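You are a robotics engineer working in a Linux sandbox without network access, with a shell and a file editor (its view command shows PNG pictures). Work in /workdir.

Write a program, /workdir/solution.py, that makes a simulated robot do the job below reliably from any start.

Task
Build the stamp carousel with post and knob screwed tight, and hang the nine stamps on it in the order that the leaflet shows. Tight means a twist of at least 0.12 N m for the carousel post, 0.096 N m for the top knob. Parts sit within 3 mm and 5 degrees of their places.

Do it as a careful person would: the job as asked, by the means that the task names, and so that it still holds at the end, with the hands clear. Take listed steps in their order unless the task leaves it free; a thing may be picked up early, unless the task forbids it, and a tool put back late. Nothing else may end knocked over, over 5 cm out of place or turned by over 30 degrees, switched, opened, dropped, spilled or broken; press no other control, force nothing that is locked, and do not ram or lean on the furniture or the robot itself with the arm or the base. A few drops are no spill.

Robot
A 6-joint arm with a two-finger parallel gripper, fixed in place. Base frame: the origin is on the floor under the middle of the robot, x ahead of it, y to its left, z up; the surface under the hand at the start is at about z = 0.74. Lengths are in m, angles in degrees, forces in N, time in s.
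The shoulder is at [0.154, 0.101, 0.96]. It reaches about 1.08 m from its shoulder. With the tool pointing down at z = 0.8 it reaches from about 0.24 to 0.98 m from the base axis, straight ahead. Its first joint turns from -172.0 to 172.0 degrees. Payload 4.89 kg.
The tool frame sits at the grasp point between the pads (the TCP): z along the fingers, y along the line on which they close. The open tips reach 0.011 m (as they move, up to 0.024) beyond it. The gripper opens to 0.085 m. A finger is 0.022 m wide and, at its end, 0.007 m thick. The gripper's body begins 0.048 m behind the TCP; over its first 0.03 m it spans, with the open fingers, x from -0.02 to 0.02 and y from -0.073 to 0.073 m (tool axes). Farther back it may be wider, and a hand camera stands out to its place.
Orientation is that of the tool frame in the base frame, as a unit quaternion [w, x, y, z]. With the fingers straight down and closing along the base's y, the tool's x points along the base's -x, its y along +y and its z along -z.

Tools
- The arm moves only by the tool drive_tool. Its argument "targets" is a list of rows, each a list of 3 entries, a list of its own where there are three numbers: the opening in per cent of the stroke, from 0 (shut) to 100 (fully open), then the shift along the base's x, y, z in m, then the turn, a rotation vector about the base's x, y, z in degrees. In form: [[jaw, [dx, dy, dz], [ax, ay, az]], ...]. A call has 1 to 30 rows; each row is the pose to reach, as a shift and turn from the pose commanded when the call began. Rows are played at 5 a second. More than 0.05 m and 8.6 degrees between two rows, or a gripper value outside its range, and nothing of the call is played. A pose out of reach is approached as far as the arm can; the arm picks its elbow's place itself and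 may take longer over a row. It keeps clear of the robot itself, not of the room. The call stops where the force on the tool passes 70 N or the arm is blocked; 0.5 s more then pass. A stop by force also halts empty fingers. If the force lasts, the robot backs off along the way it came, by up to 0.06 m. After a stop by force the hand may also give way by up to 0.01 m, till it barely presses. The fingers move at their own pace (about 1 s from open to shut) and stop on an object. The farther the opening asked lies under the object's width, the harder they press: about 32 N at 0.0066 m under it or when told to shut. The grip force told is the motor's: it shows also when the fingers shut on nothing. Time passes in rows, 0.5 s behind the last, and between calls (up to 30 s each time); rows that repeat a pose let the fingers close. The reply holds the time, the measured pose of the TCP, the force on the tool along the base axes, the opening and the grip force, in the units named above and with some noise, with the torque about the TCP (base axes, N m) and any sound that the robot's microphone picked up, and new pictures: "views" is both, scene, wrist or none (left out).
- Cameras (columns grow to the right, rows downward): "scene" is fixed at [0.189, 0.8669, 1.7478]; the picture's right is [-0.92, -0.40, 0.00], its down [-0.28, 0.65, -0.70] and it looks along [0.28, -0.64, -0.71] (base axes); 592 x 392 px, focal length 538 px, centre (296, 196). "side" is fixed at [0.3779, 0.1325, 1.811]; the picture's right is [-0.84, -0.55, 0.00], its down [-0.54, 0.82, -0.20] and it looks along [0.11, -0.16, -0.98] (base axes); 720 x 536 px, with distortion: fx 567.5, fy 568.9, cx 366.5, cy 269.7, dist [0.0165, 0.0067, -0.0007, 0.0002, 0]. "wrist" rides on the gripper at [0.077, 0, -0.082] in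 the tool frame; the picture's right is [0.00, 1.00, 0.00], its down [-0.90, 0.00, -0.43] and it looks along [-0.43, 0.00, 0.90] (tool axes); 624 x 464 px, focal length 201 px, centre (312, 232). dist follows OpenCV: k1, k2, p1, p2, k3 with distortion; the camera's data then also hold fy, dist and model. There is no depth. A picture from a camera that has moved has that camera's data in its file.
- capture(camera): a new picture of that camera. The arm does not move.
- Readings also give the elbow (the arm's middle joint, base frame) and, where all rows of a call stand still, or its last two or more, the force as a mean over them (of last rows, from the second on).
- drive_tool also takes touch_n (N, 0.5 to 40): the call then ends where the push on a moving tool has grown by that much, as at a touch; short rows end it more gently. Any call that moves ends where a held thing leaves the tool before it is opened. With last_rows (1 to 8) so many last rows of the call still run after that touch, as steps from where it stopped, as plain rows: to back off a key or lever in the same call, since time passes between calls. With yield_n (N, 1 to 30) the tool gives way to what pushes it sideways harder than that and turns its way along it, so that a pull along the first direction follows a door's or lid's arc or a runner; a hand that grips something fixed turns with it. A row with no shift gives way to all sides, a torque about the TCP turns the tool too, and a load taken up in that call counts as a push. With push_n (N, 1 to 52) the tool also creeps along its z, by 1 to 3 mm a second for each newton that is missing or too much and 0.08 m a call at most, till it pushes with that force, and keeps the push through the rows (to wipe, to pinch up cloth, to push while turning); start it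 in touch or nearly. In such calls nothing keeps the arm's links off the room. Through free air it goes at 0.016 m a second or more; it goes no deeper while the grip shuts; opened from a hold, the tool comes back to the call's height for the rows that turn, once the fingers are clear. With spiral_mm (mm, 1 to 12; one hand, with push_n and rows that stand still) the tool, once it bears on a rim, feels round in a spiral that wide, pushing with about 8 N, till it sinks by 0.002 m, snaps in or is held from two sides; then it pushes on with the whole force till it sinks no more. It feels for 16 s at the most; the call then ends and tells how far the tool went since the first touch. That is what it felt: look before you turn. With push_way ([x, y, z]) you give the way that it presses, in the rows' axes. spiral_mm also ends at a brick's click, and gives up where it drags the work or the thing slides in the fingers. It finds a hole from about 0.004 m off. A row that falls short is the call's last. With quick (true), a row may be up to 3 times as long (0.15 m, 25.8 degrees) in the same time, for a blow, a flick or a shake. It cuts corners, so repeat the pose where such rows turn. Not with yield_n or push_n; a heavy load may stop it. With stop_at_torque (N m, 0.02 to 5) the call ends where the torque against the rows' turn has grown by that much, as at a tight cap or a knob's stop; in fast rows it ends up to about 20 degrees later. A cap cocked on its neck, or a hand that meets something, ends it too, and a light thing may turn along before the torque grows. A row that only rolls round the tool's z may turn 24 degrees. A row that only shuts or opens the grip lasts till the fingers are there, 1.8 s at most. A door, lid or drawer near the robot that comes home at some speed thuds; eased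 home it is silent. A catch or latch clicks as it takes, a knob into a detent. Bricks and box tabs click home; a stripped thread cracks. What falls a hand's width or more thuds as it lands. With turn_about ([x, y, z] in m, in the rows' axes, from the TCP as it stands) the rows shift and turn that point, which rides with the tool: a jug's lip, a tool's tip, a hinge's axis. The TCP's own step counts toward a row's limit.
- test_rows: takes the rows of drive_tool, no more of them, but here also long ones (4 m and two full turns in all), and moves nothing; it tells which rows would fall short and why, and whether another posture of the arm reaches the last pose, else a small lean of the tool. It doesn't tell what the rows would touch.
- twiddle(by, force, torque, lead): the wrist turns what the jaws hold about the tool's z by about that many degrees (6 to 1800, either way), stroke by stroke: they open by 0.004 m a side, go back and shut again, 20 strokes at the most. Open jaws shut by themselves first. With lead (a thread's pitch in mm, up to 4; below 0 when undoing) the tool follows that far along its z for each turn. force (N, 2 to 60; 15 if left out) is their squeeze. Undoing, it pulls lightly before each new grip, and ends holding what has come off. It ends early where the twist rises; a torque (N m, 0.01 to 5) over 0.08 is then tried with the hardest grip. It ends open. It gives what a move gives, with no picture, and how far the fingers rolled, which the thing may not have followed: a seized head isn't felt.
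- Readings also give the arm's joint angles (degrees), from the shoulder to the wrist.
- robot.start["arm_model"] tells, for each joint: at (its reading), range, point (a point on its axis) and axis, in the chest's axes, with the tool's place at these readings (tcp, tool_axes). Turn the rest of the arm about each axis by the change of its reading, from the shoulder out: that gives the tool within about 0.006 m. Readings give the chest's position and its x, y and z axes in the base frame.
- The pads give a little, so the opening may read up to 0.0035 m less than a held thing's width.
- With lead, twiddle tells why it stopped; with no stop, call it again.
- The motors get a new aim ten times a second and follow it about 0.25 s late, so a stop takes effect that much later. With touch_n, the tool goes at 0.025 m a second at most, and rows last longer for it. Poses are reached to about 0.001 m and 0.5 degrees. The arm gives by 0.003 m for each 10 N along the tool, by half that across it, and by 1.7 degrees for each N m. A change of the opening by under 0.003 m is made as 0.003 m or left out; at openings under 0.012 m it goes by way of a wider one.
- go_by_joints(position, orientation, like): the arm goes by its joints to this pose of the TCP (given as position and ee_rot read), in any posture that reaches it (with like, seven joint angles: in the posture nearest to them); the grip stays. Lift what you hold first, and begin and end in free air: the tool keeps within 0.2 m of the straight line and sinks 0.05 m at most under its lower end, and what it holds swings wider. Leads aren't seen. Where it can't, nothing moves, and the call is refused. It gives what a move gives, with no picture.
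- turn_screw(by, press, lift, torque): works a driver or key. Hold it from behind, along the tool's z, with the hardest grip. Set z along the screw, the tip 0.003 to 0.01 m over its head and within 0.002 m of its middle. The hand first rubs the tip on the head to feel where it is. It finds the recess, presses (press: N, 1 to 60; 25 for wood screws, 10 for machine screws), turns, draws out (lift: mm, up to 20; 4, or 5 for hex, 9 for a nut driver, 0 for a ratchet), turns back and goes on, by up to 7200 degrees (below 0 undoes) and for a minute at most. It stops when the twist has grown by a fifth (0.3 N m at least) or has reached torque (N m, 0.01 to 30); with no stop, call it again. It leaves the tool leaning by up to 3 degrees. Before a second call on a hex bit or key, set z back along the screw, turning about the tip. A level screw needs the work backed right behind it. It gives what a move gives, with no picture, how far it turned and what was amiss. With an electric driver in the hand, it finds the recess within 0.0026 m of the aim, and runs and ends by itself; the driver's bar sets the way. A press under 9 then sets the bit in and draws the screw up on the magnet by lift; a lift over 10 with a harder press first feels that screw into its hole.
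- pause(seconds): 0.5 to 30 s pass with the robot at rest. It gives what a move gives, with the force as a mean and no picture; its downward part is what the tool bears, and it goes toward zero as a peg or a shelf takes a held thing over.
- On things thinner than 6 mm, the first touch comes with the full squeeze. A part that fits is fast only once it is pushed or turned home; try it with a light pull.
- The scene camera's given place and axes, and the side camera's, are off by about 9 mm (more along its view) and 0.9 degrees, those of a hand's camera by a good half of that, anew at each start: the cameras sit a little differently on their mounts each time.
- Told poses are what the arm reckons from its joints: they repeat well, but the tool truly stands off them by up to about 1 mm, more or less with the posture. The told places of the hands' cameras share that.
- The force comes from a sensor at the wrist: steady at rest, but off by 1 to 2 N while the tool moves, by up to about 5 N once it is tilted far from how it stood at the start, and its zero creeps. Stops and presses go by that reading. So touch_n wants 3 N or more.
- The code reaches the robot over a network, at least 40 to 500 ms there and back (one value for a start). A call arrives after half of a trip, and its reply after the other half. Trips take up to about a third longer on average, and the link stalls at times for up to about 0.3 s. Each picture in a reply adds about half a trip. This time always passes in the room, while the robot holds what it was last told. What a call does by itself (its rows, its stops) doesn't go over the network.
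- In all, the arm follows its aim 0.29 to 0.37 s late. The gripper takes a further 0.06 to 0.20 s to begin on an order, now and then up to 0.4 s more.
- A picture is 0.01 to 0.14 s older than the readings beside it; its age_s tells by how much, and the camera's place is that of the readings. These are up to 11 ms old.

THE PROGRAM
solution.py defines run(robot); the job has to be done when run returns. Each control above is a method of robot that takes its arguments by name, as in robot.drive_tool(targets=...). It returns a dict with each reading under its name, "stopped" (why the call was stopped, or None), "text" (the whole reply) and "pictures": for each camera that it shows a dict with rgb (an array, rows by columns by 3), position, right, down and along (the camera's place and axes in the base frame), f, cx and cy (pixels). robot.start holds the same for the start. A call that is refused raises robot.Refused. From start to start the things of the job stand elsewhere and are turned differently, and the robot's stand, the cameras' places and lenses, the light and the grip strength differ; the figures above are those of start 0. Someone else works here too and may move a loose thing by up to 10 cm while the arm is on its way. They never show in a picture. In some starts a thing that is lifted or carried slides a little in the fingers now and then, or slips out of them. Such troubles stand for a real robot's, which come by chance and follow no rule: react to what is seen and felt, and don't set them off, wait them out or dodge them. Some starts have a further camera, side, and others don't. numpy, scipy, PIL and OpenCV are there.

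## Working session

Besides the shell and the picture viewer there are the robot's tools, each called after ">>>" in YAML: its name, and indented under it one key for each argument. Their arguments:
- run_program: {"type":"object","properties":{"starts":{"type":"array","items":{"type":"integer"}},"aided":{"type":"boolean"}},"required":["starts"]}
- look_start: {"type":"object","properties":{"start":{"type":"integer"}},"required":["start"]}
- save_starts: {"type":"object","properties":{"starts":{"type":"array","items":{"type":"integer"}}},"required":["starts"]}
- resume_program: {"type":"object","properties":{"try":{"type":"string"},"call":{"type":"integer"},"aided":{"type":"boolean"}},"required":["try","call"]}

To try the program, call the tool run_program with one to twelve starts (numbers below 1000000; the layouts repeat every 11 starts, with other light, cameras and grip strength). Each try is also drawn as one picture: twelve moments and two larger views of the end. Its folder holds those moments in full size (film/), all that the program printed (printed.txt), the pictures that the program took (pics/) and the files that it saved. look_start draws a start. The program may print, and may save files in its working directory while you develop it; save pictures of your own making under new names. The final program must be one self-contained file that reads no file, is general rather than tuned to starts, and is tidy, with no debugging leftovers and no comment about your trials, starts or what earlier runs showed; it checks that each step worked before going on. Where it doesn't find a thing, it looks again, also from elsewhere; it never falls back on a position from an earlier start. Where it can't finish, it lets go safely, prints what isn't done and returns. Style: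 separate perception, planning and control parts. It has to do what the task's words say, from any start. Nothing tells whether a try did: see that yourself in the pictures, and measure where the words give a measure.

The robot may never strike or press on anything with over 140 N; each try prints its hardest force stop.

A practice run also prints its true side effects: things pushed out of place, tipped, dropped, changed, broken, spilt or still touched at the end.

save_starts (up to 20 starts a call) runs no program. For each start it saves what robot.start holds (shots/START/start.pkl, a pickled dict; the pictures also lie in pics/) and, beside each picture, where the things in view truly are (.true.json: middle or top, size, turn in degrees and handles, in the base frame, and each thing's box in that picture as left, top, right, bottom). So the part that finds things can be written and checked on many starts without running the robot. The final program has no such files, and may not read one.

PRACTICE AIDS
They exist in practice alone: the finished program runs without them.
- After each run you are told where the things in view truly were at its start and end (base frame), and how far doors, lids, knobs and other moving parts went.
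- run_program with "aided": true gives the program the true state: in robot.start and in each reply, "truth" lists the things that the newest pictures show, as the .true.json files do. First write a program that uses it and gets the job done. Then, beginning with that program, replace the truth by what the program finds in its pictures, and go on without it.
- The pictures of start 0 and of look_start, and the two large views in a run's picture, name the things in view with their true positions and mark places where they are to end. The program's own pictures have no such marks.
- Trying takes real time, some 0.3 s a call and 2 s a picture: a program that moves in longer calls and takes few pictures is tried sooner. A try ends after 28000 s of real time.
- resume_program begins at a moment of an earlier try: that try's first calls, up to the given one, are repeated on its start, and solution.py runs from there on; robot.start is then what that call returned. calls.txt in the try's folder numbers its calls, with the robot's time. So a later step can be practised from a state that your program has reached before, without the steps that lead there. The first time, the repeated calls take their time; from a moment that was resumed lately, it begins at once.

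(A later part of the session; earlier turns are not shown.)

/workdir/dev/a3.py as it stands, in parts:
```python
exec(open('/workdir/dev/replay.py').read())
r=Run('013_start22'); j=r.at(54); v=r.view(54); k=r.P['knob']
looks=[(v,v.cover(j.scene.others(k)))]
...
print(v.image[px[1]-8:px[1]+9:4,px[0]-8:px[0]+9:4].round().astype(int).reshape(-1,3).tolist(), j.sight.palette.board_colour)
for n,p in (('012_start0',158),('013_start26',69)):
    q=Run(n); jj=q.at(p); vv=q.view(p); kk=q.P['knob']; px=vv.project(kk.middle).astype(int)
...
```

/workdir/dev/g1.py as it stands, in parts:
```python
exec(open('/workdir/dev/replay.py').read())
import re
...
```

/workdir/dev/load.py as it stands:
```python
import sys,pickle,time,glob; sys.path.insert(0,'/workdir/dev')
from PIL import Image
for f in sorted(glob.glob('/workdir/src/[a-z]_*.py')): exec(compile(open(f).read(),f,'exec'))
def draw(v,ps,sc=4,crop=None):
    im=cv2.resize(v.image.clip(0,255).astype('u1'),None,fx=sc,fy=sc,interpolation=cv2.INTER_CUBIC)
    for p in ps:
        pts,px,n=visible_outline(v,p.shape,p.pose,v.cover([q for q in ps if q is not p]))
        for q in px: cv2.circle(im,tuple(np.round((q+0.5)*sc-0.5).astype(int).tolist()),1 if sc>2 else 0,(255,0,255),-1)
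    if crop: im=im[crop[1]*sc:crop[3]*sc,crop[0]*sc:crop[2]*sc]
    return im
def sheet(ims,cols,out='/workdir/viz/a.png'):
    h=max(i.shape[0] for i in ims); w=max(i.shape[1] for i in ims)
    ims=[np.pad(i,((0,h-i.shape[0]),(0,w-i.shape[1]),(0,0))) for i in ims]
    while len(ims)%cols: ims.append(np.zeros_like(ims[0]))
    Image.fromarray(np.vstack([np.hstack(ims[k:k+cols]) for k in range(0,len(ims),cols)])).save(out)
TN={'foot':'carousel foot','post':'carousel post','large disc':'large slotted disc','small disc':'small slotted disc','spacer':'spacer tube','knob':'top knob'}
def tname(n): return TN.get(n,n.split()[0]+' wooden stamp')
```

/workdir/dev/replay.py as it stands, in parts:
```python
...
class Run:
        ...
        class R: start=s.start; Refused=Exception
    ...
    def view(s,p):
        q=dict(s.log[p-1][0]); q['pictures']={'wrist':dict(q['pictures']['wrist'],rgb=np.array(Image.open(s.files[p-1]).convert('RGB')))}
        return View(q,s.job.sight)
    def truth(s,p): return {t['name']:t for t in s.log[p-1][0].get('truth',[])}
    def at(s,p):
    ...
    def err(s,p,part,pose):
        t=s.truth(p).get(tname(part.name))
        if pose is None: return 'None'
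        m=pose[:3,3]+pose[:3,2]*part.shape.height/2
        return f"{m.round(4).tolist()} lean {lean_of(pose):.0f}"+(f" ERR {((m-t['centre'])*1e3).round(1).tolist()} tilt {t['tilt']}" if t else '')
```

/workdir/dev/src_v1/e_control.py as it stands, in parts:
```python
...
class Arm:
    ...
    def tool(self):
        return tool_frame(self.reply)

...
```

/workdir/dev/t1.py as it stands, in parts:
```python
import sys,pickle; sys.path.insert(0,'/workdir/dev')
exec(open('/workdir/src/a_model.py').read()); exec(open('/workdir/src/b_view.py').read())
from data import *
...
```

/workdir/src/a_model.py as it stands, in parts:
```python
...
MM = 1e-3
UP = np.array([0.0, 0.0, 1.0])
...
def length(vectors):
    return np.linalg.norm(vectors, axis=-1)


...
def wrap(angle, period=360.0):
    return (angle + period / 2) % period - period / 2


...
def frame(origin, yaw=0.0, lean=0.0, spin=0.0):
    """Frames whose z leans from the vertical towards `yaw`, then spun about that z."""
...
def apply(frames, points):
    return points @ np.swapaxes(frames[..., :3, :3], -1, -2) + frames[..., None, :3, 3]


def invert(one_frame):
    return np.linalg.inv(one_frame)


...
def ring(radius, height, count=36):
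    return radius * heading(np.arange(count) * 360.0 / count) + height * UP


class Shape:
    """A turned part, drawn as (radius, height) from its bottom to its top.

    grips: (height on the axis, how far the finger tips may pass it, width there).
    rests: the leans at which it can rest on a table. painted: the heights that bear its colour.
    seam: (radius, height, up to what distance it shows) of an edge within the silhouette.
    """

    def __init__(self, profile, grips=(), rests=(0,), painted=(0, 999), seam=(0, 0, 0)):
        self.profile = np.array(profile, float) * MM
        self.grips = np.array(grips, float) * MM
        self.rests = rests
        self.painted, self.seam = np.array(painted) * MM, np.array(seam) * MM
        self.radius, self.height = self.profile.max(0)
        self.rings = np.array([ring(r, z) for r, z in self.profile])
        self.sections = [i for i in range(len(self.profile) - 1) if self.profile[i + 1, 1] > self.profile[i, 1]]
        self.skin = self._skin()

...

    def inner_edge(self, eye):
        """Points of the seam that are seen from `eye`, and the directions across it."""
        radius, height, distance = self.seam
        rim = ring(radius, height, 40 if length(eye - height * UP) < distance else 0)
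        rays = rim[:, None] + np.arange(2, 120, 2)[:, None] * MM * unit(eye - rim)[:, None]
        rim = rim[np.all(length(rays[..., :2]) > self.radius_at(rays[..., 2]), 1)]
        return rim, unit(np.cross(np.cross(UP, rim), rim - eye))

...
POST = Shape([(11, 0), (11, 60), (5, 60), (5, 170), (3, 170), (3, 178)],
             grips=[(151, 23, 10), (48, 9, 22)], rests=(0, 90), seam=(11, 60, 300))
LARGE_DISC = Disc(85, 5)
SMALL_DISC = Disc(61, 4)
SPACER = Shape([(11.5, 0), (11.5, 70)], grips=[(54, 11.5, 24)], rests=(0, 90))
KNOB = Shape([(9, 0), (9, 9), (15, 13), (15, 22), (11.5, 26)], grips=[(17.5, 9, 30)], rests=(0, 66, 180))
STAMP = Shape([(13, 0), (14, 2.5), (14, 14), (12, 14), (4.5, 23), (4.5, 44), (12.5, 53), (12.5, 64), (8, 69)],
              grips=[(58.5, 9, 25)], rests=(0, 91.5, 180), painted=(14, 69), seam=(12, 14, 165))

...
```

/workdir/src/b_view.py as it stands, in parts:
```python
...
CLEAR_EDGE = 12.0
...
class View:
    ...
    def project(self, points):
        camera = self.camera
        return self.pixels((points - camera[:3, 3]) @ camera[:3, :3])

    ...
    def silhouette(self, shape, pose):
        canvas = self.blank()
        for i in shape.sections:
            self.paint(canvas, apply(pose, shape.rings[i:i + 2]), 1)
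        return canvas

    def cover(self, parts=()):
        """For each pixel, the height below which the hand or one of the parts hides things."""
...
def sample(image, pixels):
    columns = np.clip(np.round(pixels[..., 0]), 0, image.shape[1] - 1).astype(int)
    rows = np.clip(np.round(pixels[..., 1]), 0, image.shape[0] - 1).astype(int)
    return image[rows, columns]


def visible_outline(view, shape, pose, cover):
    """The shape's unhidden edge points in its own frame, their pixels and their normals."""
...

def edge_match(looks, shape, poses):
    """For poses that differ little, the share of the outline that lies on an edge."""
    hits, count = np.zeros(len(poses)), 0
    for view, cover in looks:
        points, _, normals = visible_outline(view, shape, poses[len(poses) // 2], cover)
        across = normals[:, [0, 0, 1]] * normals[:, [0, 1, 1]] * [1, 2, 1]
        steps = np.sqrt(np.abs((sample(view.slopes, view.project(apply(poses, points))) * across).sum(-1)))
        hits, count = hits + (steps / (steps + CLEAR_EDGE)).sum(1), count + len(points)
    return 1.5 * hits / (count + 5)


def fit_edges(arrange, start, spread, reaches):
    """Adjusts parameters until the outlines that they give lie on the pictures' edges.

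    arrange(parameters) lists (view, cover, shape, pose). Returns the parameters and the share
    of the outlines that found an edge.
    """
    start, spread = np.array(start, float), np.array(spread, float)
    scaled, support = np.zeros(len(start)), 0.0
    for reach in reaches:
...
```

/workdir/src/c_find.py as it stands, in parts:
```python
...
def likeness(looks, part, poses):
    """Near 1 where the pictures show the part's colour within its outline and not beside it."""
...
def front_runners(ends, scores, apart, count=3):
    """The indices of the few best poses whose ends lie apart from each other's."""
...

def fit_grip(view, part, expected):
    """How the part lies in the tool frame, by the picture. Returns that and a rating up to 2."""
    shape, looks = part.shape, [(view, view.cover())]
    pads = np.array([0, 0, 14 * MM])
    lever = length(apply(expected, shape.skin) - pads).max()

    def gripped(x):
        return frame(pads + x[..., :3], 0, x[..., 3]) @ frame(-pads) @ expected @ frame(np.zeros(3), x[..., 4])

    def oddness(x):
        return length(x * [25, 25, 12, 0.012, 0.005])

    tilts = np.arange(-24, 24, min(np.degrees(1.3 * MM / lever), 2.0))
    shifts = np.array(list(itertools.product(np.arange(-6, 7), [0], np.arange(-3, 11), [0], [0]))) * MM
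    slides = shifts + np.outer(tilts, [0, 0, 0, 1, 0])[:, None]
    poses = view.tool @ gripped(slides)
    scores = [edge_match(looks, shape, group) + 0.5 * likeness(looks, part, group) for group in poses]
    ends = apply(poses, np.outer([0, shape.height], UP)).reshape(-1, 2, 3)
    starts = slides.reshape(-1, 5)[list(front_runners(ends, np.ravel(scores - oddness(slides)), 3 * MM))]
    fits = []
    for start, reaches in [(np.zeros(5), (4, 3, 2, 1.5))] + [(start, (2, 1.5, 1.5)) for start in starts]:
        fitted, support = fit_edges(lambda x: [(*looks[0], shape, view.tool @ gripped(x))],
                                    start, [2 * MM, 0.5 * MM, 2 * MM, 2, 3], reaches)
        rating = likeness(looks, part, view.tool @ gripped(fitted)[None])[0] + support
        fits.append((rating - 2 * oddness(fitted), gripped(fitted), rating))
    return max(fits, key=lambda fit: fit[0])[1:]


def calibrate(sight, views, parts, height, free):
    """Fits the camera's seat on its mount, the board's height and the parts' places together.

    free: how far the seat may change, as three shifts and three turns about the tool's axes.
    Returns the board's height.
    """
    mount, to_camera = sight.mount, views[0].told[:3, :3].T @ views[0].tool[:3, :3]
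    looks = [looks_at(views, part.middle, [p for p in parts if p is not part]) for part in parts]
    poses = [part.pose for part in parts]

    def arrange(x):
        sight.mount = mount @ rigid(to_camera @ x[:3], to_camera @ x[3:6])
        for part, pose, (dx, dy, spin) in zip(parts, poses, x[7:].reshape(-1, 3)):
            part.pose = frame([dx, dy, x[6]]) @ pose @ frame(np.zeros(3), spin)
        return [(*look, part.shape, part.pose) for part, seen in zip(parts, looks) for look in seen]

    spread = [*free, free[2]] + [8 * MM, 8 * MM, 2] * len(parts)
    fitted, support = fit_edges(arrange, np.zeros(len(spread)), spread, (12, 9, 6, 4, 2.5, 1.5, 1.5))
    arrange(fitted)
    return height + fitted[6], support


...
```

View /workdir/viz/a.png

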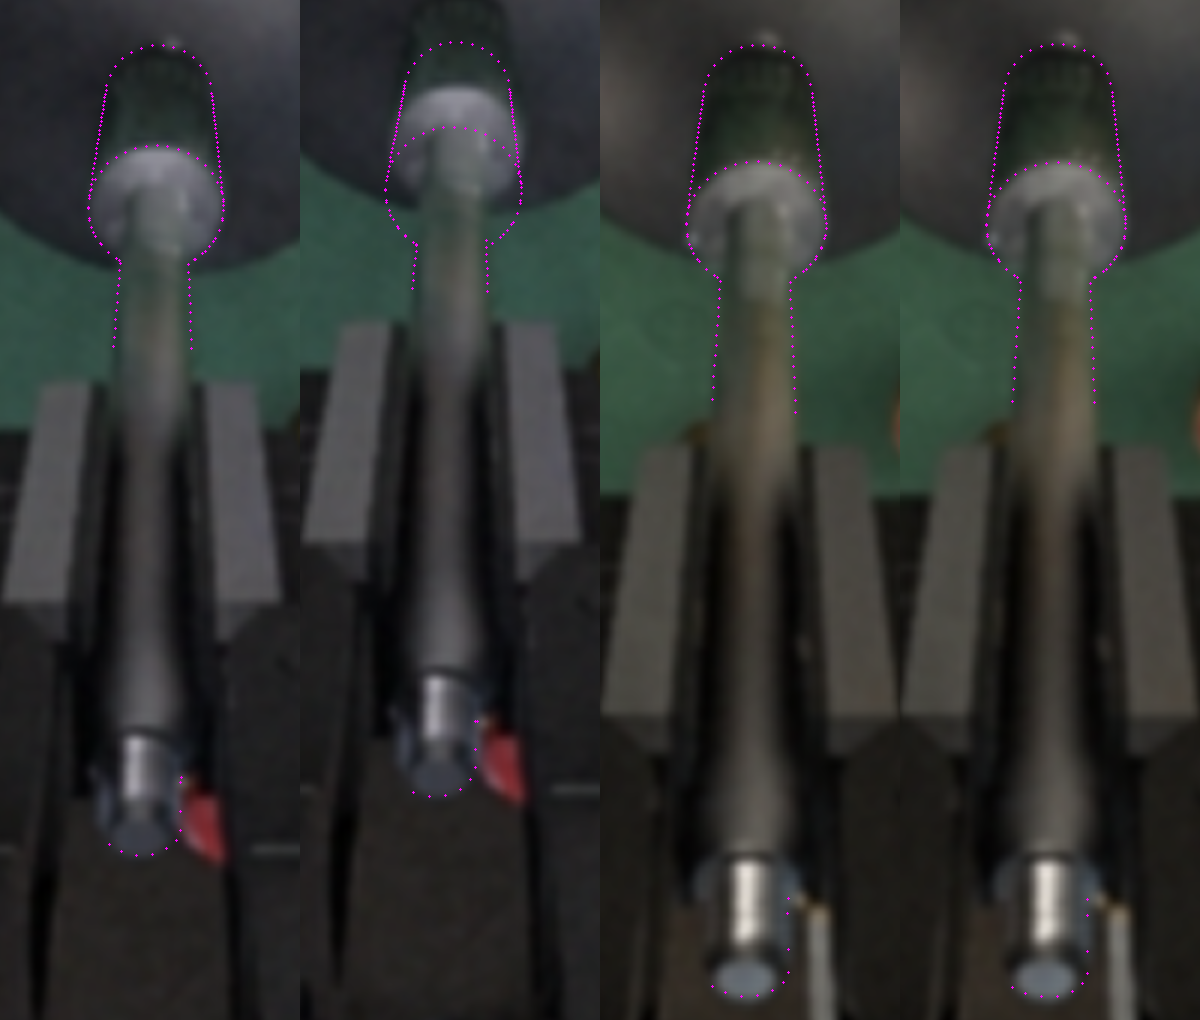

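```bash
cd /workdir && python3 - <<'EOF'
def sub(p,a,b,n=1):
    s=open(p).read(); assert s.count(a)>=1,(p,a); open(p,'w').write(s.replace(a,b))
p='src/b_view.py'
s=open(p).read()
a=s.index('def edge_match('); b=s.index('def fit_edges(')
s=s[:a]+'''def edge_match(view, cover, shape, poses):
    """For poses that differ little, how well the outline lies on edges, the picture's level ones above all."""
    points, _, normals = visible_outline(view, shape, poses[len(poses) // 2], cover)
    across = normals[:, [0, 0, 1]] * normals[:, [0, 1, 1]] * [1, 2, 1]
    steps = np.sqrt(np.abs((sample(view.slopes, view.project(apply(poses, points))) * across).sum(-1)))
    weights = 0.2 + normals[:, 1] ** 2
    return 2 * (steps / (steps + CLEAR_EDGE)) @ weights / (weights.sum() + 3)


'''+s[b:]
open(p,'w').write(s)
p='src/c_find.py'
s=open(p).read()
a=s.index('def fit_grip('); b=s.index('def calibrate(')
s=s[:a]+'''def fit_grip(view, part, expected):
    """How the part lies in the tool frame, by the picture. Returns that and a rating up to 2."""
    shape, look = part.shape, (view, view.cover())
    pads = np.array([0, 0, 14 * MM])
    lever = length(apply(expected, shape.skin) - pads).max()

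    def gripped(x):
        return frame(pads + x[..., :3], 0, x[..., 3]) @ frame(-pads) @ expected @ frame(np.zeros(3), x[..., 4])

    def merit(slides):
        poses = view.tool @ gripped(slides)
        colour = 0.0 if part.colour == "mirror" else likeness([look], part, poses)
        return edge_match(*look, shape, poses) + 0.5 * colour - length(slides * [30, 0, 10, 0.01, 0.005])

    def refined(start, reaches):
        return fit_edges(lambda x: [(*look, shape, view.tool @ gripped(x))], start, [MM, 0.5 * MM, 2 * MM, 2, 3], reaches)

    aside = refined(np.zeros(5), (4, 3, 2))[0][1]
    shifts = np.array(list(itertools.product(np.arange(-6, 7), [aside / MM], np.arange(-3, 11), [0], [0]))) * MM
    slides = shifts + np.outer(np.arange(-24, 24, min(np.degrees(1.3 * MM / lever), 2.0)), [0, 0, 0, 1, 0])[:, None]
    ends = apply(gripped(slides), np.outer([0, shape.height], UP)).reshape(-1, 2, 3)
    leaders = list(front_runners(ends, np.ravel([merit(group) for group in slides]), 2 * MM, 5))
    fits = [refined(start, (2, 1.5, 1.5)) for start in [np.zeros(5), *slides.reshape(-1, 5)[leaders]]]
    fitted, support = max(fits, key=lambda fit: merit(fit[0][None])[0])
    return gripped(fitted), likeness([look], part, view.tool @ gripped(fitted)[None])[0] + support


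'''+s[b:]
open(p,'w').write(s)
EOF
time python3 dev/g1.py post,white
```

```text
start0 p14 post 1.74 d [-0.3, -0.9, 1.7] th -0.1  0 ERR [-0.5, -0.8, -1.9] tilt 0 (-0.1 1.3 0.6) (0.2 -1.5 -0.6) (0.0 -0.1 -0.1)
start0 p166 white st 1.02 d [-1.2, 0.2, -1.1] th -1.0  1 ERR [-0.4, 0.3, 0.5] tilt 1 (-0.3 0.9 0.6) (-0.2 0.7 0.5) !(1.0 -2.8 -1.9)
start22 p11 post 1.32 d [-1.1, -0.3, 0.6] th -0.4  1 ERR [-1.0, -1.2, -0.8] tilt 0 (-0.0 -0.2 -0.1) (-0.0 -0.5 -0.3) (0.0 -0.8 -0.4)
start23 p11 post 1.38 d [-0.8, -0.1, 1.2] th -0.2  0 ERR [0.6, 0.4, -1.0] tilt 0 (-0.1 0.6 0.2) (-0.1 0.8 0.3) (-0.1 0.8 0.3)
start23 p51 white st 0.97 d [0.7, -0.5, 0.5] th -0.0  0 ERR [-0.2, 0.6, -0.2] tilt 1 (0.7 -1.8 -1.7) (0.7 -1.6 -1.2) (0.3 -0.8 -0.9)
start24 p11 post 1.31 d [-0.0, 0.5, 1.3] th 0.1  0 ERR [-0.2, -0.7, -1.1] tilt 0 (0.1 0.8 0.5) (0.0 -0.5 -0.3) (-0.0 -0.2 -0.2)
start24 p52 white st 1.09 d [-0.5, 0.6, -0.2] th -0.8  1 ERR [0.2, -0.7, 0.5] tilt 1 (0.3 -0.8 -0.2) (0.2 -0.5 -0.1) (0.7 -1.9 -1.3)
start25 p12 post 1.30 d [-2.7, 0.6, 0.4] th -0.9  1 ERR [0.2, -1.7, -0.2] tilt 1 (0.1 -0.3 -0.1) (0.1 -0.3 -0.1) (0.3 -1.4 -0.6)
start25 p18 post 1.35 d [-4.2, -0.4, -2.4] th -1.6  2 ERR [3.8, -1.0, -19.8] tilt 0 !(3.7 -12.6 2.1) !(2.0 -7.5 2.2) !(2.7 -8.6 2.7)
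start26 p11 post 1.06 d [-1.7, -0.7, 0.8] th -0.5  1 ERR [-0.8, -0.1, -0.5] tilt 0 (-0.0 0.4 0.1) (0.1 -0.8 -0.3) (-0.1 0.7 0.3)
start26 p12 post 1.24 d [10.5, 0.3, -1.4] th 4.5  4 ERR [1.5, 0.5, 2.6] tilt 6 !(-0.7 2.6 0.8) (-0.6 2.4 0.8) (-0.1 0.3 0.1)
start26 p17 post 1.69 d [-1.3, 0.1, 0.8] th -0.5  0 ERR [-1.0, -0.0, -1.1] tilt 0 (-0.1 1.0 0.4) (-0.1 0.8 0.3) (-0.0 0.3 0.1)
start26 p18 post 1.57 d [0.9, -0.1, 0.5] th 0.5  1 ERR [-1.0, -0.2, -1.0] tilt 1 (0.3 -1.9 -0.7) (0.0 -0.1 -0.0) (-0.1 1.0 0.3)
start26 p80 white st 1.13 d [1.0, -0.2, 6.9] th -0.1  0 ERR [0.1, -2.9, -5.4] tilt 3 (-0.0 -0.1 -0.4) !(-5.3 -0.8 -6.1) (-0.0 0.3 0.1)
start28 p12 post 1.28 d [-0.6, -0.2, 2.0] th -0.1  0 ERR [-1.1, -0.1, -1.9] tilt 0 (0.0 0.2 0.2) (0.0 -0.1 -0.1) (-0.0 0.1 0.1)
start29 p11 post 1.07 d [-0.4, 1.3, 1.3] th -0.1  0 ERR [-0.0, -1.2, -1.0] tilt 0 (0.0 0.1 0.1) (0.2 1.2 0.7) (0.1 0.4 0.2)
start29 p12 post 1.25 d [12.2, 1.0, -2.2] th 4.7  5 ERR [0.5, -1.2, 0.0] tilt 6 (-0.2 0.8 0.4) (-0.1 0.2 0.1) (-0.0 -0.0 -0.0)
start29 p20 post 1.66 d [-0.3, -1.2, -1.0] th -0.1  0 ERR [0.2, -0.9, 1.2] tilt 0 (-0.0 -0.4 -0.2) !(-1.0 2.6 0.1) (-0.0 -0.9 -0.4)
start29 p21 post 1.67 d [-0.1, -0.4, 1.5] th -0.2  0 ERR [1.3, -1.3, -1.4] tilt 0 (-0.0 0.1 -0.0) (-0.0 -0.3 -0.2) (0.0 0.8 0.4)
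start29 p26 post 1.69 d [-1.6, -1.2, 1.0] th -0.5  0 ERR [0.2, -1.1, -0.9] tilt 0 (-0.0 1.1 0.5) (-0.0 0.9 0.4) (-0.1 1.2 0.5)
start30 p14 post 1.64 d [-0.9, 0.0, 1.5] th -0.3  1 ERR [1.8, 0.6, -1.3] tilt 0 (-0.1 0.4 0.1) (-0.1 0.7 0.2) (0.1 -0.8 -0.3)
start31 p13 post 1.54 d [-0.8, -0.8, 1.2] th -0.4  1 ERR [0.8, -1.0, -1.3] tilt 0 (0.0 -0.1 -0.0) (-0.0 0.1 0.0) (0.0 -0.4 -0.2)
start32 p12 post 1.15 d [-1.1, -0.8, 1.6] th -0.4  0 ERR [-0.1, 1.4, -1.5] tilt 0 (-0.0 0.6 0.2) (0.1 -0.6 -0.3) (0.0 0.4 0.2)
69 7 0.7598369121551514
real	1m14.446s
user	1m12.609s
sys	0m0.169s
```

```bash
cd /workdir && cat > dev/g2.py <<'EOF'
exec(open('/workdir/dev/replay.py').read())
pads=np.array([0,0,14*MM]); ims=[]
for name,p in (('013_start26',80),('013_start23',51),('013_start26',35)):
    r=Run(name)
    while not r.log[p-1][2] or 'stamp' not in r.log[p-1][2][0]: p+=1
    j=r.at(p); v=r.view(p); L=j.arm.load
    g,rat=fit_grip(v,L.part,L.grip)
    print(r.truth(p)[tname(L.part.name)], L.grip[:3,3])
    for G in (L.grip,g):
        pose=v.tool@G; c=v.project(pose[:3,3]+0.04*UP).astype(int)
        ims.append(draw(v,[replace(L.part,pose=pose)],5,(c[0]-40,c[1]-40,c[0]+40,c[1]+60)))
        print(r.err(p,L.part,pose),likeness([(v,v.cover())],L.part,pose[None]),edge_match(v,v.cover(),STAMP,pose[None]))
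sheet([ims[k] for k in (0,2,4,1,3,5)],3)
EOF
python3 dev/g2.py
```

```text
{'name': 'white wooden stamp', 'centre': [0.646, 0.141, 0.919], 'size': [0.028, 0.028, 0.069], 'yaw': 146.0, 'tilt': 3, 'foot_top_z': [0.883, 0.954]} [-6.51122516e-05  0.00000000e+00  7.31543701e-02]
[0.6464, 0.137, 0.9204] lean 0 ERR [0.4, -4.0, 1.4] tilt 3 [0.17200368] [0.8126884]
[0.6461, 0.1381, 0.9136] lean 0 ERR [0.1, -2.9, -5.4] tilt 3 [0.31806585] [1.33276708]
{'name': 'white wooden stamp', 'centre': [0.697, -0.012, 0.92], 'size': [0.028, 0.028, 0.069], 'yaw': 1.0, 'tilt': 1, 'foot_top_z': [0.885, 0.955]} [0.00029629 0.         0.07285616]
[0.6973, -0.0121, 0.9203] lean 0 ERR [0.3, -0.1, 0.3] tilt 1 [0.26264203] [0.92289057]
[0.6968, -0.0114, 0.9198] lean 0 ERR [-0.2, 0.6, -0.2] tilt 1 [0.22917528] [1.226157]
{'name': 'green wooden stamp', 'centre': [0.734, 0.117, 0.831], 'size': [0.028, 0.028, 0.069], 'yaw': -39.0, 'tilt': 1, 'foot_top_z': [0.797, 0.866]} [8.91129119e-05 0.00000000e+00 7.26566159e-02]
[0.7334, 0.1166, 0.8304] lean 0 ERR [-0.6, -0.4, -0.6] tilt 1 [0.90067835] [1.19603153]
[0.7333, 0.1168, 0.8308] lean 0 ERR [-0.7, -0.2, -0.2] tilt 1 [0.8945457] [1.22554667]
```

View /workdir/viz/a.png

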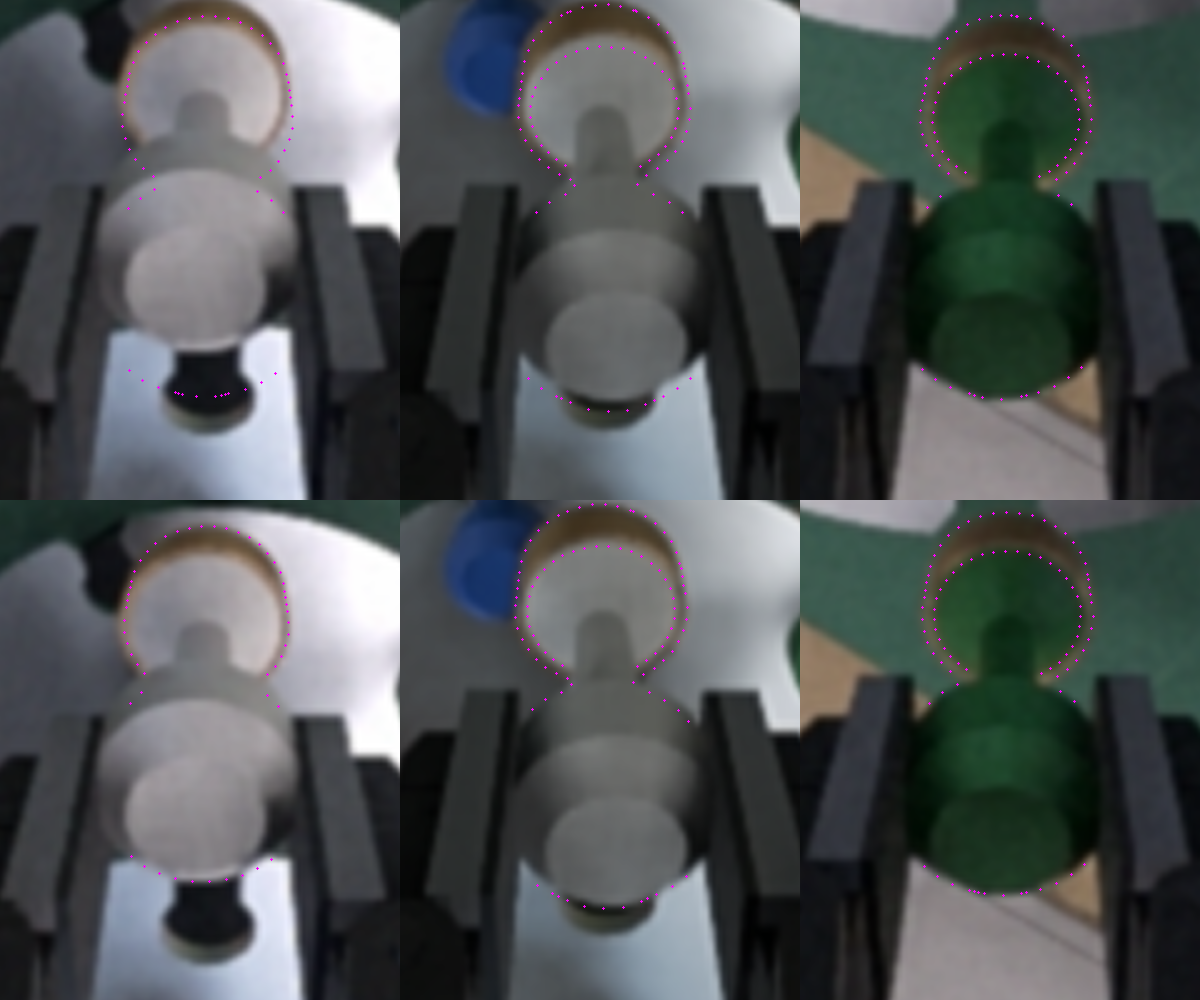

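```bash
cd /workdir && python3 - <<'EOF'
def sub(p,a,b,n=1):
    s=open(p).read(); assert s.count(a)>=1,(p,a); open(p,'w').write(s.replace(a,b))
p='src/a_model.py'
sub(p,'''    seam: (radius, height, up to what distance it shows) of an edge within the silhouette.''','''    seams: (radius, height, up to what distance it shows) of the edges within the silhouette.''')
sub(p,"seam=(0, 0, 0)):","seams=()):")
sub(p,"self.painted, self.seam = np.array(painted) * MM, np.array(seam) * MM","self.painted, self.seams = np.array(painted) * MM, np.array(seams) * MM")
sub(p,'''    def inner_edge(self, eye):
        """Points of the seam that are seen from `eye`, and the directions across it."""
        radius, height, distance = self.seam
        rim = ring(radius, height, 40 if length(eye - height * UP) < distance else 0)
''','''    def inner_edges(self, eye):
        """Points of the seams that are seen from `eye`, and the directions across them."""
        rim = np.reshape([ring(r, z) for r, z, distance in self.seams if length(eye - z * UP) < distance], (-1, 3))
''')
sub(p,"seam=(11, 60, 300))","seams=[(11, 60, 300)])")
sub(p,"seam=(12, 14, 165))","\n              seams=[(12, 14, 175), (12.5, 64, 140), (8, 69, 140)])")
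sub('src/b_view.py','inner_edge(','inner_edges(')
p='src/c_find.py'
sub(p,"length(slides * [30, 0, 10, 0.01, 0.005])","length(slides * [15, 0, 15, 0.01, 0.005])")
sub(p,"start, [MM, 0.5 * MM, 2 * MM, 2, 3], reaches)","start, [2 * MM, 0.5 * MM, 2 * MM, 2, 3], reaches)")
sub(p,"np.arange(-6, 7), [aside / MM], np.arange(-3, 11)","np.arange(-8, 9), [aside / MM], np.arange(-6, 11)")
EOF
cat > dev/g1.py <<'EOF'
exec(open('/workdir/dev/replay.py').read())
rng=np.random.default_rng(0)
want=sys.argv[1].split(','); runs=sys.argv[2:] or ['013_start%d'%s for s in range(22,33)]
th=lambda g:np.degrees(np.arctan2(g[0,2],g[2,2]))
pads=np.array([0,0,14*MM]); R={}
for name in runs:
    r=Run(name)
    for p in range(1,len(r.log)+1):
        load=r.log[p-1][2]
        if not load or not any(w in load[0] for w in want) or (name,p)==('013_start25',18): continue
        j=r.at(p); v=r.view(p); L=j.arm.load
        g,rat=fit_grip(v,L.part,L.grip); H=L.part.shape.height/2
        t=r.truth(p).get(tname(L.part.name))
        if not t: continue
        err=(apply(invert(v.tool),np.array([t['centre']]))[0]-apply(g,np.array([[0,0,H]]))[0])*1e3
        out=[]; D=[]
        for k in range(2):
            x=[rng.uniform(-4,4)*MM,0,rng.uniform(-1,5)*MM]; a=rng.uniform(-7,7)
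            e=frame(pads)@invert(frame(x,0,a))@frame(-pads)@g
            g2,r2=fit_grip(v,L.part,e); d=(g2-g)[:3,3]*1e3
            b=abs(d[0])>2 or abs(d[2])>3; D.append([d[0],d[2],wrap(th(g2)-th(g))])
            out.append('%s(%.1f %.1f %.1f)'%('!' if b else '',*D[-1]))
        R.setdefault(L.part.name.split()[-1],[]).append([*err,*np.abs(D).max(0),rat])
        d=(g-L.grip)[:3,3]*1e3
        line=f"{name[4:]} p{p} {load[0][:8]} {rat:.2f} d {d.round(1).tolist()} th {wrap(th(g)-th(L.grip)):.1f} err {err.round(1).tolist()} tilt {t['tilt']} "+' '.join(out)
        if '!' in line or length(err)>2.6 or 'white' in line: print(line,flush=True)
for k,v in R.items(): v=np.array(v); print(k,len(v),'mean',v.mean(0).round(2),'std',v.std(0).round(2),'minrat',v[:,-1].min().round(2))
EOF
(python3 dev/g1.py stamp > /tmp/g_a.txt &  python3 dev/g1.py post,disc,knob,spacer > /tmp/g_b.txt; wait); cat /tmp/g_a.txt /tmp/g_b.txt
```

```text
start23 p51 white st 0.99 d [0.9, 0.2, 0.8] th -0.0 err [-0.8, -0.5, -0.5] tilt 1 (0.6 -1.6 -0.7) (-0.2 -0.4 -0.2)
start24 p52 white st 1.08 d [-0.4, 0.6, -0.5] th -0.9 err [0.6, -0.2, 0.8] tilt 1 (0.3 -0.8 -0.3) (0.3 -0.8 -0.3)
start26 p80 white st 1.14 d [3.3, -0.4, 0.4] th -3.4 err [-1.4, 0.0, 1.0] tilt 3 (-0.0 -0.2 -0.1) (-0.1 0.0 -0.1)
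stamp 44 mean [-0.11 -0.08 -0.37  0.37  0.69  0.29  1.66] std [0.69 0.73 0.71 0.23 0.43 0.17 0.2 ] minrat 0.99
start22 p20 large di 1.79 d [1.4, -1.1, 0.4] th 0.1 err [-1.0, 2.4, 0.6] tilt 0 (0.0 -0.1 -0.1) (-0.0 0.0 0.1)
start22 p21 large di 1.88 d [-0.2, -0.1, -0.1] th -0.0 err [-0.9, 2.5, 0.7] tilt 0 (-0.0 0.0 0.1) (0.4 -0.7 -0.8)
start22 p49 spacer 1.89 d [0.1, -0.1, 0.4] th 0.2 err [1.8, 1.4, -2.3] tilt 0 (-0.4 1.2 1.2) (0.2 -0.6 -0.6)
start23 p39 spacer 1.98 d [1.8, 0.9, 0.3] th -1.0 err [-1.7, -0.9, -0.1] tilt 1 !(1.8 -3.4 -1.3) (1.4 -2.7 -1.0)
start26 p63 spacer 1.80 d [-0.5, 0.1, 0.3] th -0.0 err [0.5, 0.0, -1.7] tilt 0 !(3.9 2.4 6.7) (0.6 -1.8 -1.3)
start26 p74 knob 1.97 d [-0.2, -0.6, 0.7] th 0.3 err [1.2, 0.4, -2.3] tilt 1 (-1.0 1.4 -1.4) !(2.2 -3.0 3.7)
start29 p21 post 1.67 d [-0.1, -0.4, 1.3] th -0.3 err [1.1, 1.3, -1.2] tilt 0 (-1.9 -2.2 -2.7) !(-1.3 3.4 0.1)
post 17 mean [ 0.21  0.08 -0.67  0.31  1.43  0.62  1.41] std [0.9  0.86 0.45 0.45 0.77 0.57 0.22] minrat 1.06
disc 12 mean [-0.47  0.66  0.51  0.11  0.11  0.24  1.65] std [0.68 1.07 0.31 0.12 0.18 0.2  0.23] minrat 1.29
spacer 9 mean [ 0.57  0.31 -0.94  1.18  2.09  2.07  1.88] std [0.98 0.81 0.7  1.09 0.91 1.72 0.07] minrat 1.77
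knob 8 mean [ 0.28  0.15 -0.71  0.75  1.1   2.4   1.79] std [0.98 0.66 1.15 0.59 1.04 1.88 0.16] minrat 1.47
```

```bash
cd /workdir && python3 - <<'EOF'
def sub(p,a,b,n=1):
    s=open(p).read(); assert s.count(a)>=1,(p,a); open(p,'w').write(s.replace(a,b))
p='src/a_model.py'
sub(p,"grips=[(54, 11.5, 24)], rests=(0, 90))","grips=[(54, 11.5, 24)], rests=(0, 90), seams=[(11.5, 70, 140)])")
sub(p,"grips=[(17.5, 9, 30)], rests=(0, 66, 180))","grips=[(17.5, 9, 30)], rests=(0, 66, 180),\n             seams=[(11.5, 26, 140)])")
EOF
python3 dev/g1.py knob,spacer; cat > dev/g2.py <<'EOF'
exec(open('/workdir/dev/replay.py').read())
pads=np.array([0,0,14*MM]); ims=[]
for name,p in (('013_start23',39),('013_start26',63),('013_start22',49),('013_start26',74),('013_start23',48),('013_start22',55)):
    r=Run(name)
    j=r.at(p); v=r.view(p); L=j.arm.load
    g,rat=fit_grip(v,L.part,L.grip)
    pose=v.tool@g; c=v.project(v.tool[:3,3]+0.014*v.tool[:3,2]).astype(int)
    v.image=255*(v.image/255).clip(0,1)**0.6
    ims.append(draw(v,[replace(L.part,pose=pose)],4,(c[0]-50,c[1]-65,c[0]+50,c[1]+50)))
sheet(ims,3)
EOF
python3 dev/g2.py
```

```text
start22 p45 spacer 1.83 d [0.7, -0.3, 2.7] th 0.1 err [2.5, -0.1, -2.1] tilt 1 (-0.6 1.0 0.3) (-0.3 0.5 0.1)
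start22 p48 spacer 1.86 d [0.0, -1.0, 2.5] th 0.6 err [2.6, 1.5, -2.1] tilt 0 (-0.1 -0.2 -0.3) (-0.2 0.2 0.1)
start22 p49 spacer 1.86 d [0.2, -0.1, 0.6] th 0.6 err [2.0, 1.4, -2.5] tilt 0 (-0.3 0.5 0.2) (0.3 -0.9 -0.8)
start22 p55 knob 1.41 d [-2.4, 1.3, 2.1] th -6.1 err [1.2, 0.3, -2.6] tilt 65 (0.6 -0.9 1.5) (1.2 -2.0 -0.2)
start23 p42 spacer 1.73 d [-3.1, 0.5, 1.7] th -1.2 err [1.2, -0.7, -0.8] tilt 1 !(-1.4 3.3 2.4) !(-1.3 3.2 2.5)
start24 p16 spacer 1.90 d [-0.6, -0.3, 2.6] th 1.0 err [2.1, 0.5, -2.3] tilt 0 (-0.0 0.1 0.1) (-0.1 0.2 0.2)
start24 p43 spacer 1.78 d [-1.1, -1.1, 2.3] th 0.5 err [1.8, 0.9, -2.1] tilt 1 (0.1 -0.2 -0.2) (-0.7 1.9 2.0)
start26 p62 spacer 1.82 d [-1.4, -0.5, 0.8] th -1.6 err [-0.1, 0.4, -1.0] tilt 1 (0.6 -1.9 -1.3) !(1.0 -3.1 -2.1)
start26 p63 spacer 1.69 d [-0.5, 0.2, 0.3] th -0.0 err [0.5, -0.0, -1.7] tilt 0 !(2.3 -2.7 -0.6) (0.6 -1.6 -1.0)
start26 p74 knob 1.96 d [-0.4, -0.6, 1.1] th -0.2 err [1.4, 0.4, -2.6] tilt 1 (0.2 -0.3 -0.1) (-1.0 1.3 -0.5)
spacer 9 mean [ 1.4   0.33 -1.87  0.79  1.61  1.06  1.82] std [0.99 0.78 0.57 0.64 1.11 0.82 0.07] minrat 1.69
knob 8 mean [ 0.17  0.06 -0.58  0.56  0.71  0.75  1.69] std [1.05 0.54 1.43 0.44 0.6  0.44 0.16] minrat 1.41
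```

View /workdir/viz/a.png

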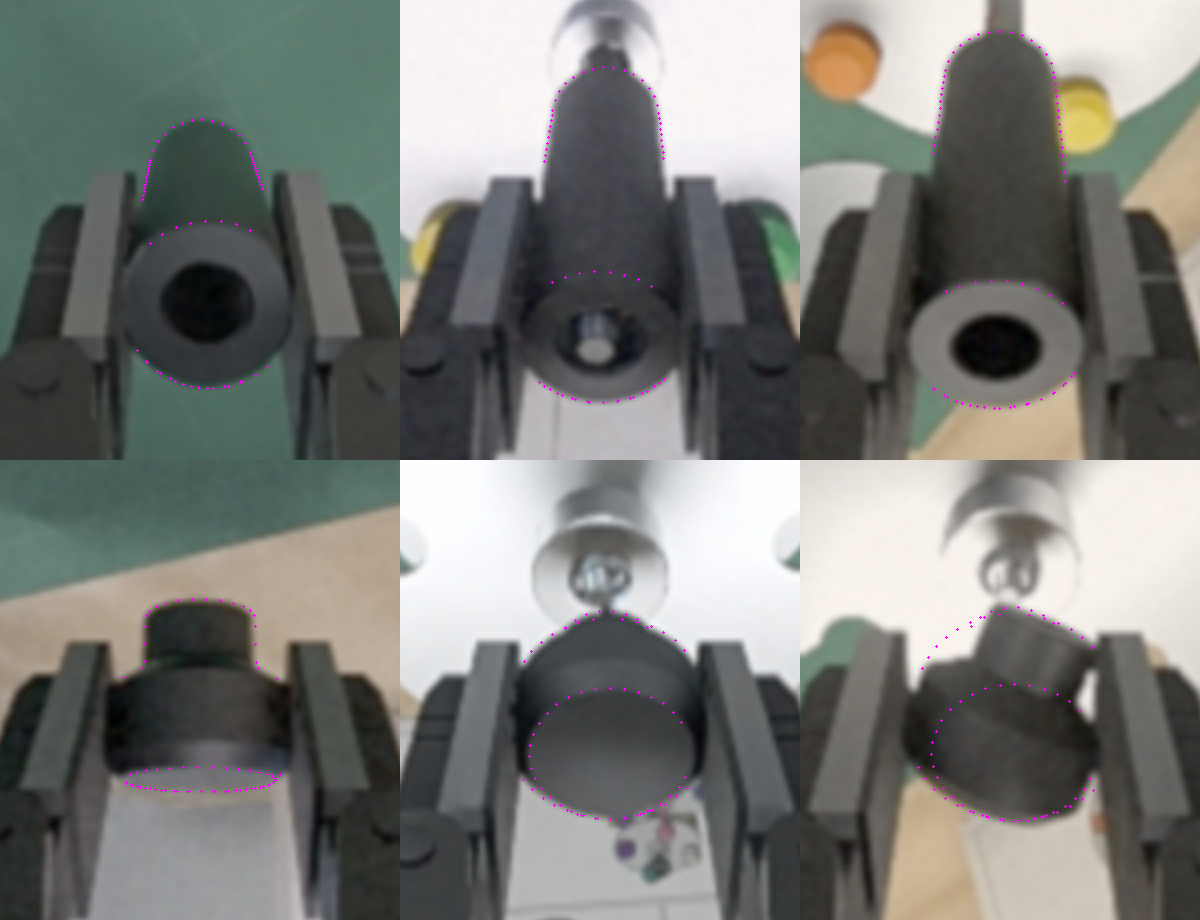

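```bash
cd /workdir && sed -i 's/, rests=(0, 90), seams=\[(11.5, 70, 140)\])/, rests=(0, 90))/' src/a_model.py && cat > dev/g3.py <<'EOF'
exec(open('/workdir/dev/replay.py').read())
R={}
for name in ['012_start0']+['013_start%d'%s for s in (22,23,24,26,29)]:
    r=Run(name)
    for p in range(1,len(r.log)+1):
        load=r.log[p-1][2]
        if not load or ('stamp' in load[0] and p%3 and 'white' not in load[0]): continue
        j=r.at(p); v=r.view(p); L=j.arm.load
        g,rat=fit_grip(v,L.part,L.grip); lk=likeness([(v,v.cover())],L.part,(v.tool@g)[None])[0]
        R.setdefault(load[0] if 'stamp' not in load[0] or 'white' in load[0] else 'stamp',[]).append('%.2f/%.2f'%(rat-lk,lk))
for k,v in R.items(): print(k,*v)
EOF
python3 dev/g3.py
```

```text
post 0.94/0.81 0.81/0.50 0.87/0.55 0.68/0.62 0.66/0.42 0.74/0.61 0.94/0.75 0.89/0.68 0.56/0.50 0.76/0.50 0.92/0.75 0.87/0.80 0.93/0.81
stamp 0.81/0.98 0.94/0.81 0.86/0.98 0.89/0.63 0.92/0.62 0.91/0.64 0.89/0.62 0.88/0.66 0.92/0.89 0.90/0.89 0.94/0.86 0.96/0.89 0.73/0.88 0.93/0.87 0.91/0.89 0.90/0.89 0.80/0.87 0.93/0.89 0.94/0.87 0.81/0.88 0.90/0.87 0.85/0.85 0.90/0.89 0.91/0.88 0.89/0.88 0.84/0.88 0.81/0.87 0.94/0.89 0.90/0.59 0.87/0.62 0.84/0.64 0.84/0.60 0.87/0.60 0.87/0.81 0.72/0.95 0.91/0.67 0.83/0.50 0.73/0.96 0.71/0.94 0.87/0.84 0.92/0.80 0.55/0.91 0.72/0.88 0.73/0.95 0.90/0.87 0.79/0.69 0.83/0.97 0.68/0.96 0.87/0.90 0.87/0.87
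large disc 0.98/0.79 0.99/0.80 1.00/0.88 0.99/0.82 1.00/0.93 0.94/0.77 0.96/0.88 0.98/0.87 0.88/0.41
spacer 0.86/0.96 1.00/0.96 1.00/0.88 0.89/0.97 0.97/0.89 0.97/0.91 1.00/0.98 0.96/0.81 0.97/0.98 0.94/0.90 1.00/0.94 0.93/0.87
small disc 0.95/0.45 0.95/0.58 0.92/0.42 0.93/0.54 0.94/0.42
knob 0.93/0.98 0.80/0.73 0.51/0.90 0.84/0.82 0.90/0.92 0.79/0.76 0.76/0.98 0.98/0.98 0.87/0.83 0.84/0.85
white stamp 0.80/0.20 0.77/0.22 0.80/0.29 0.80/0.34
```

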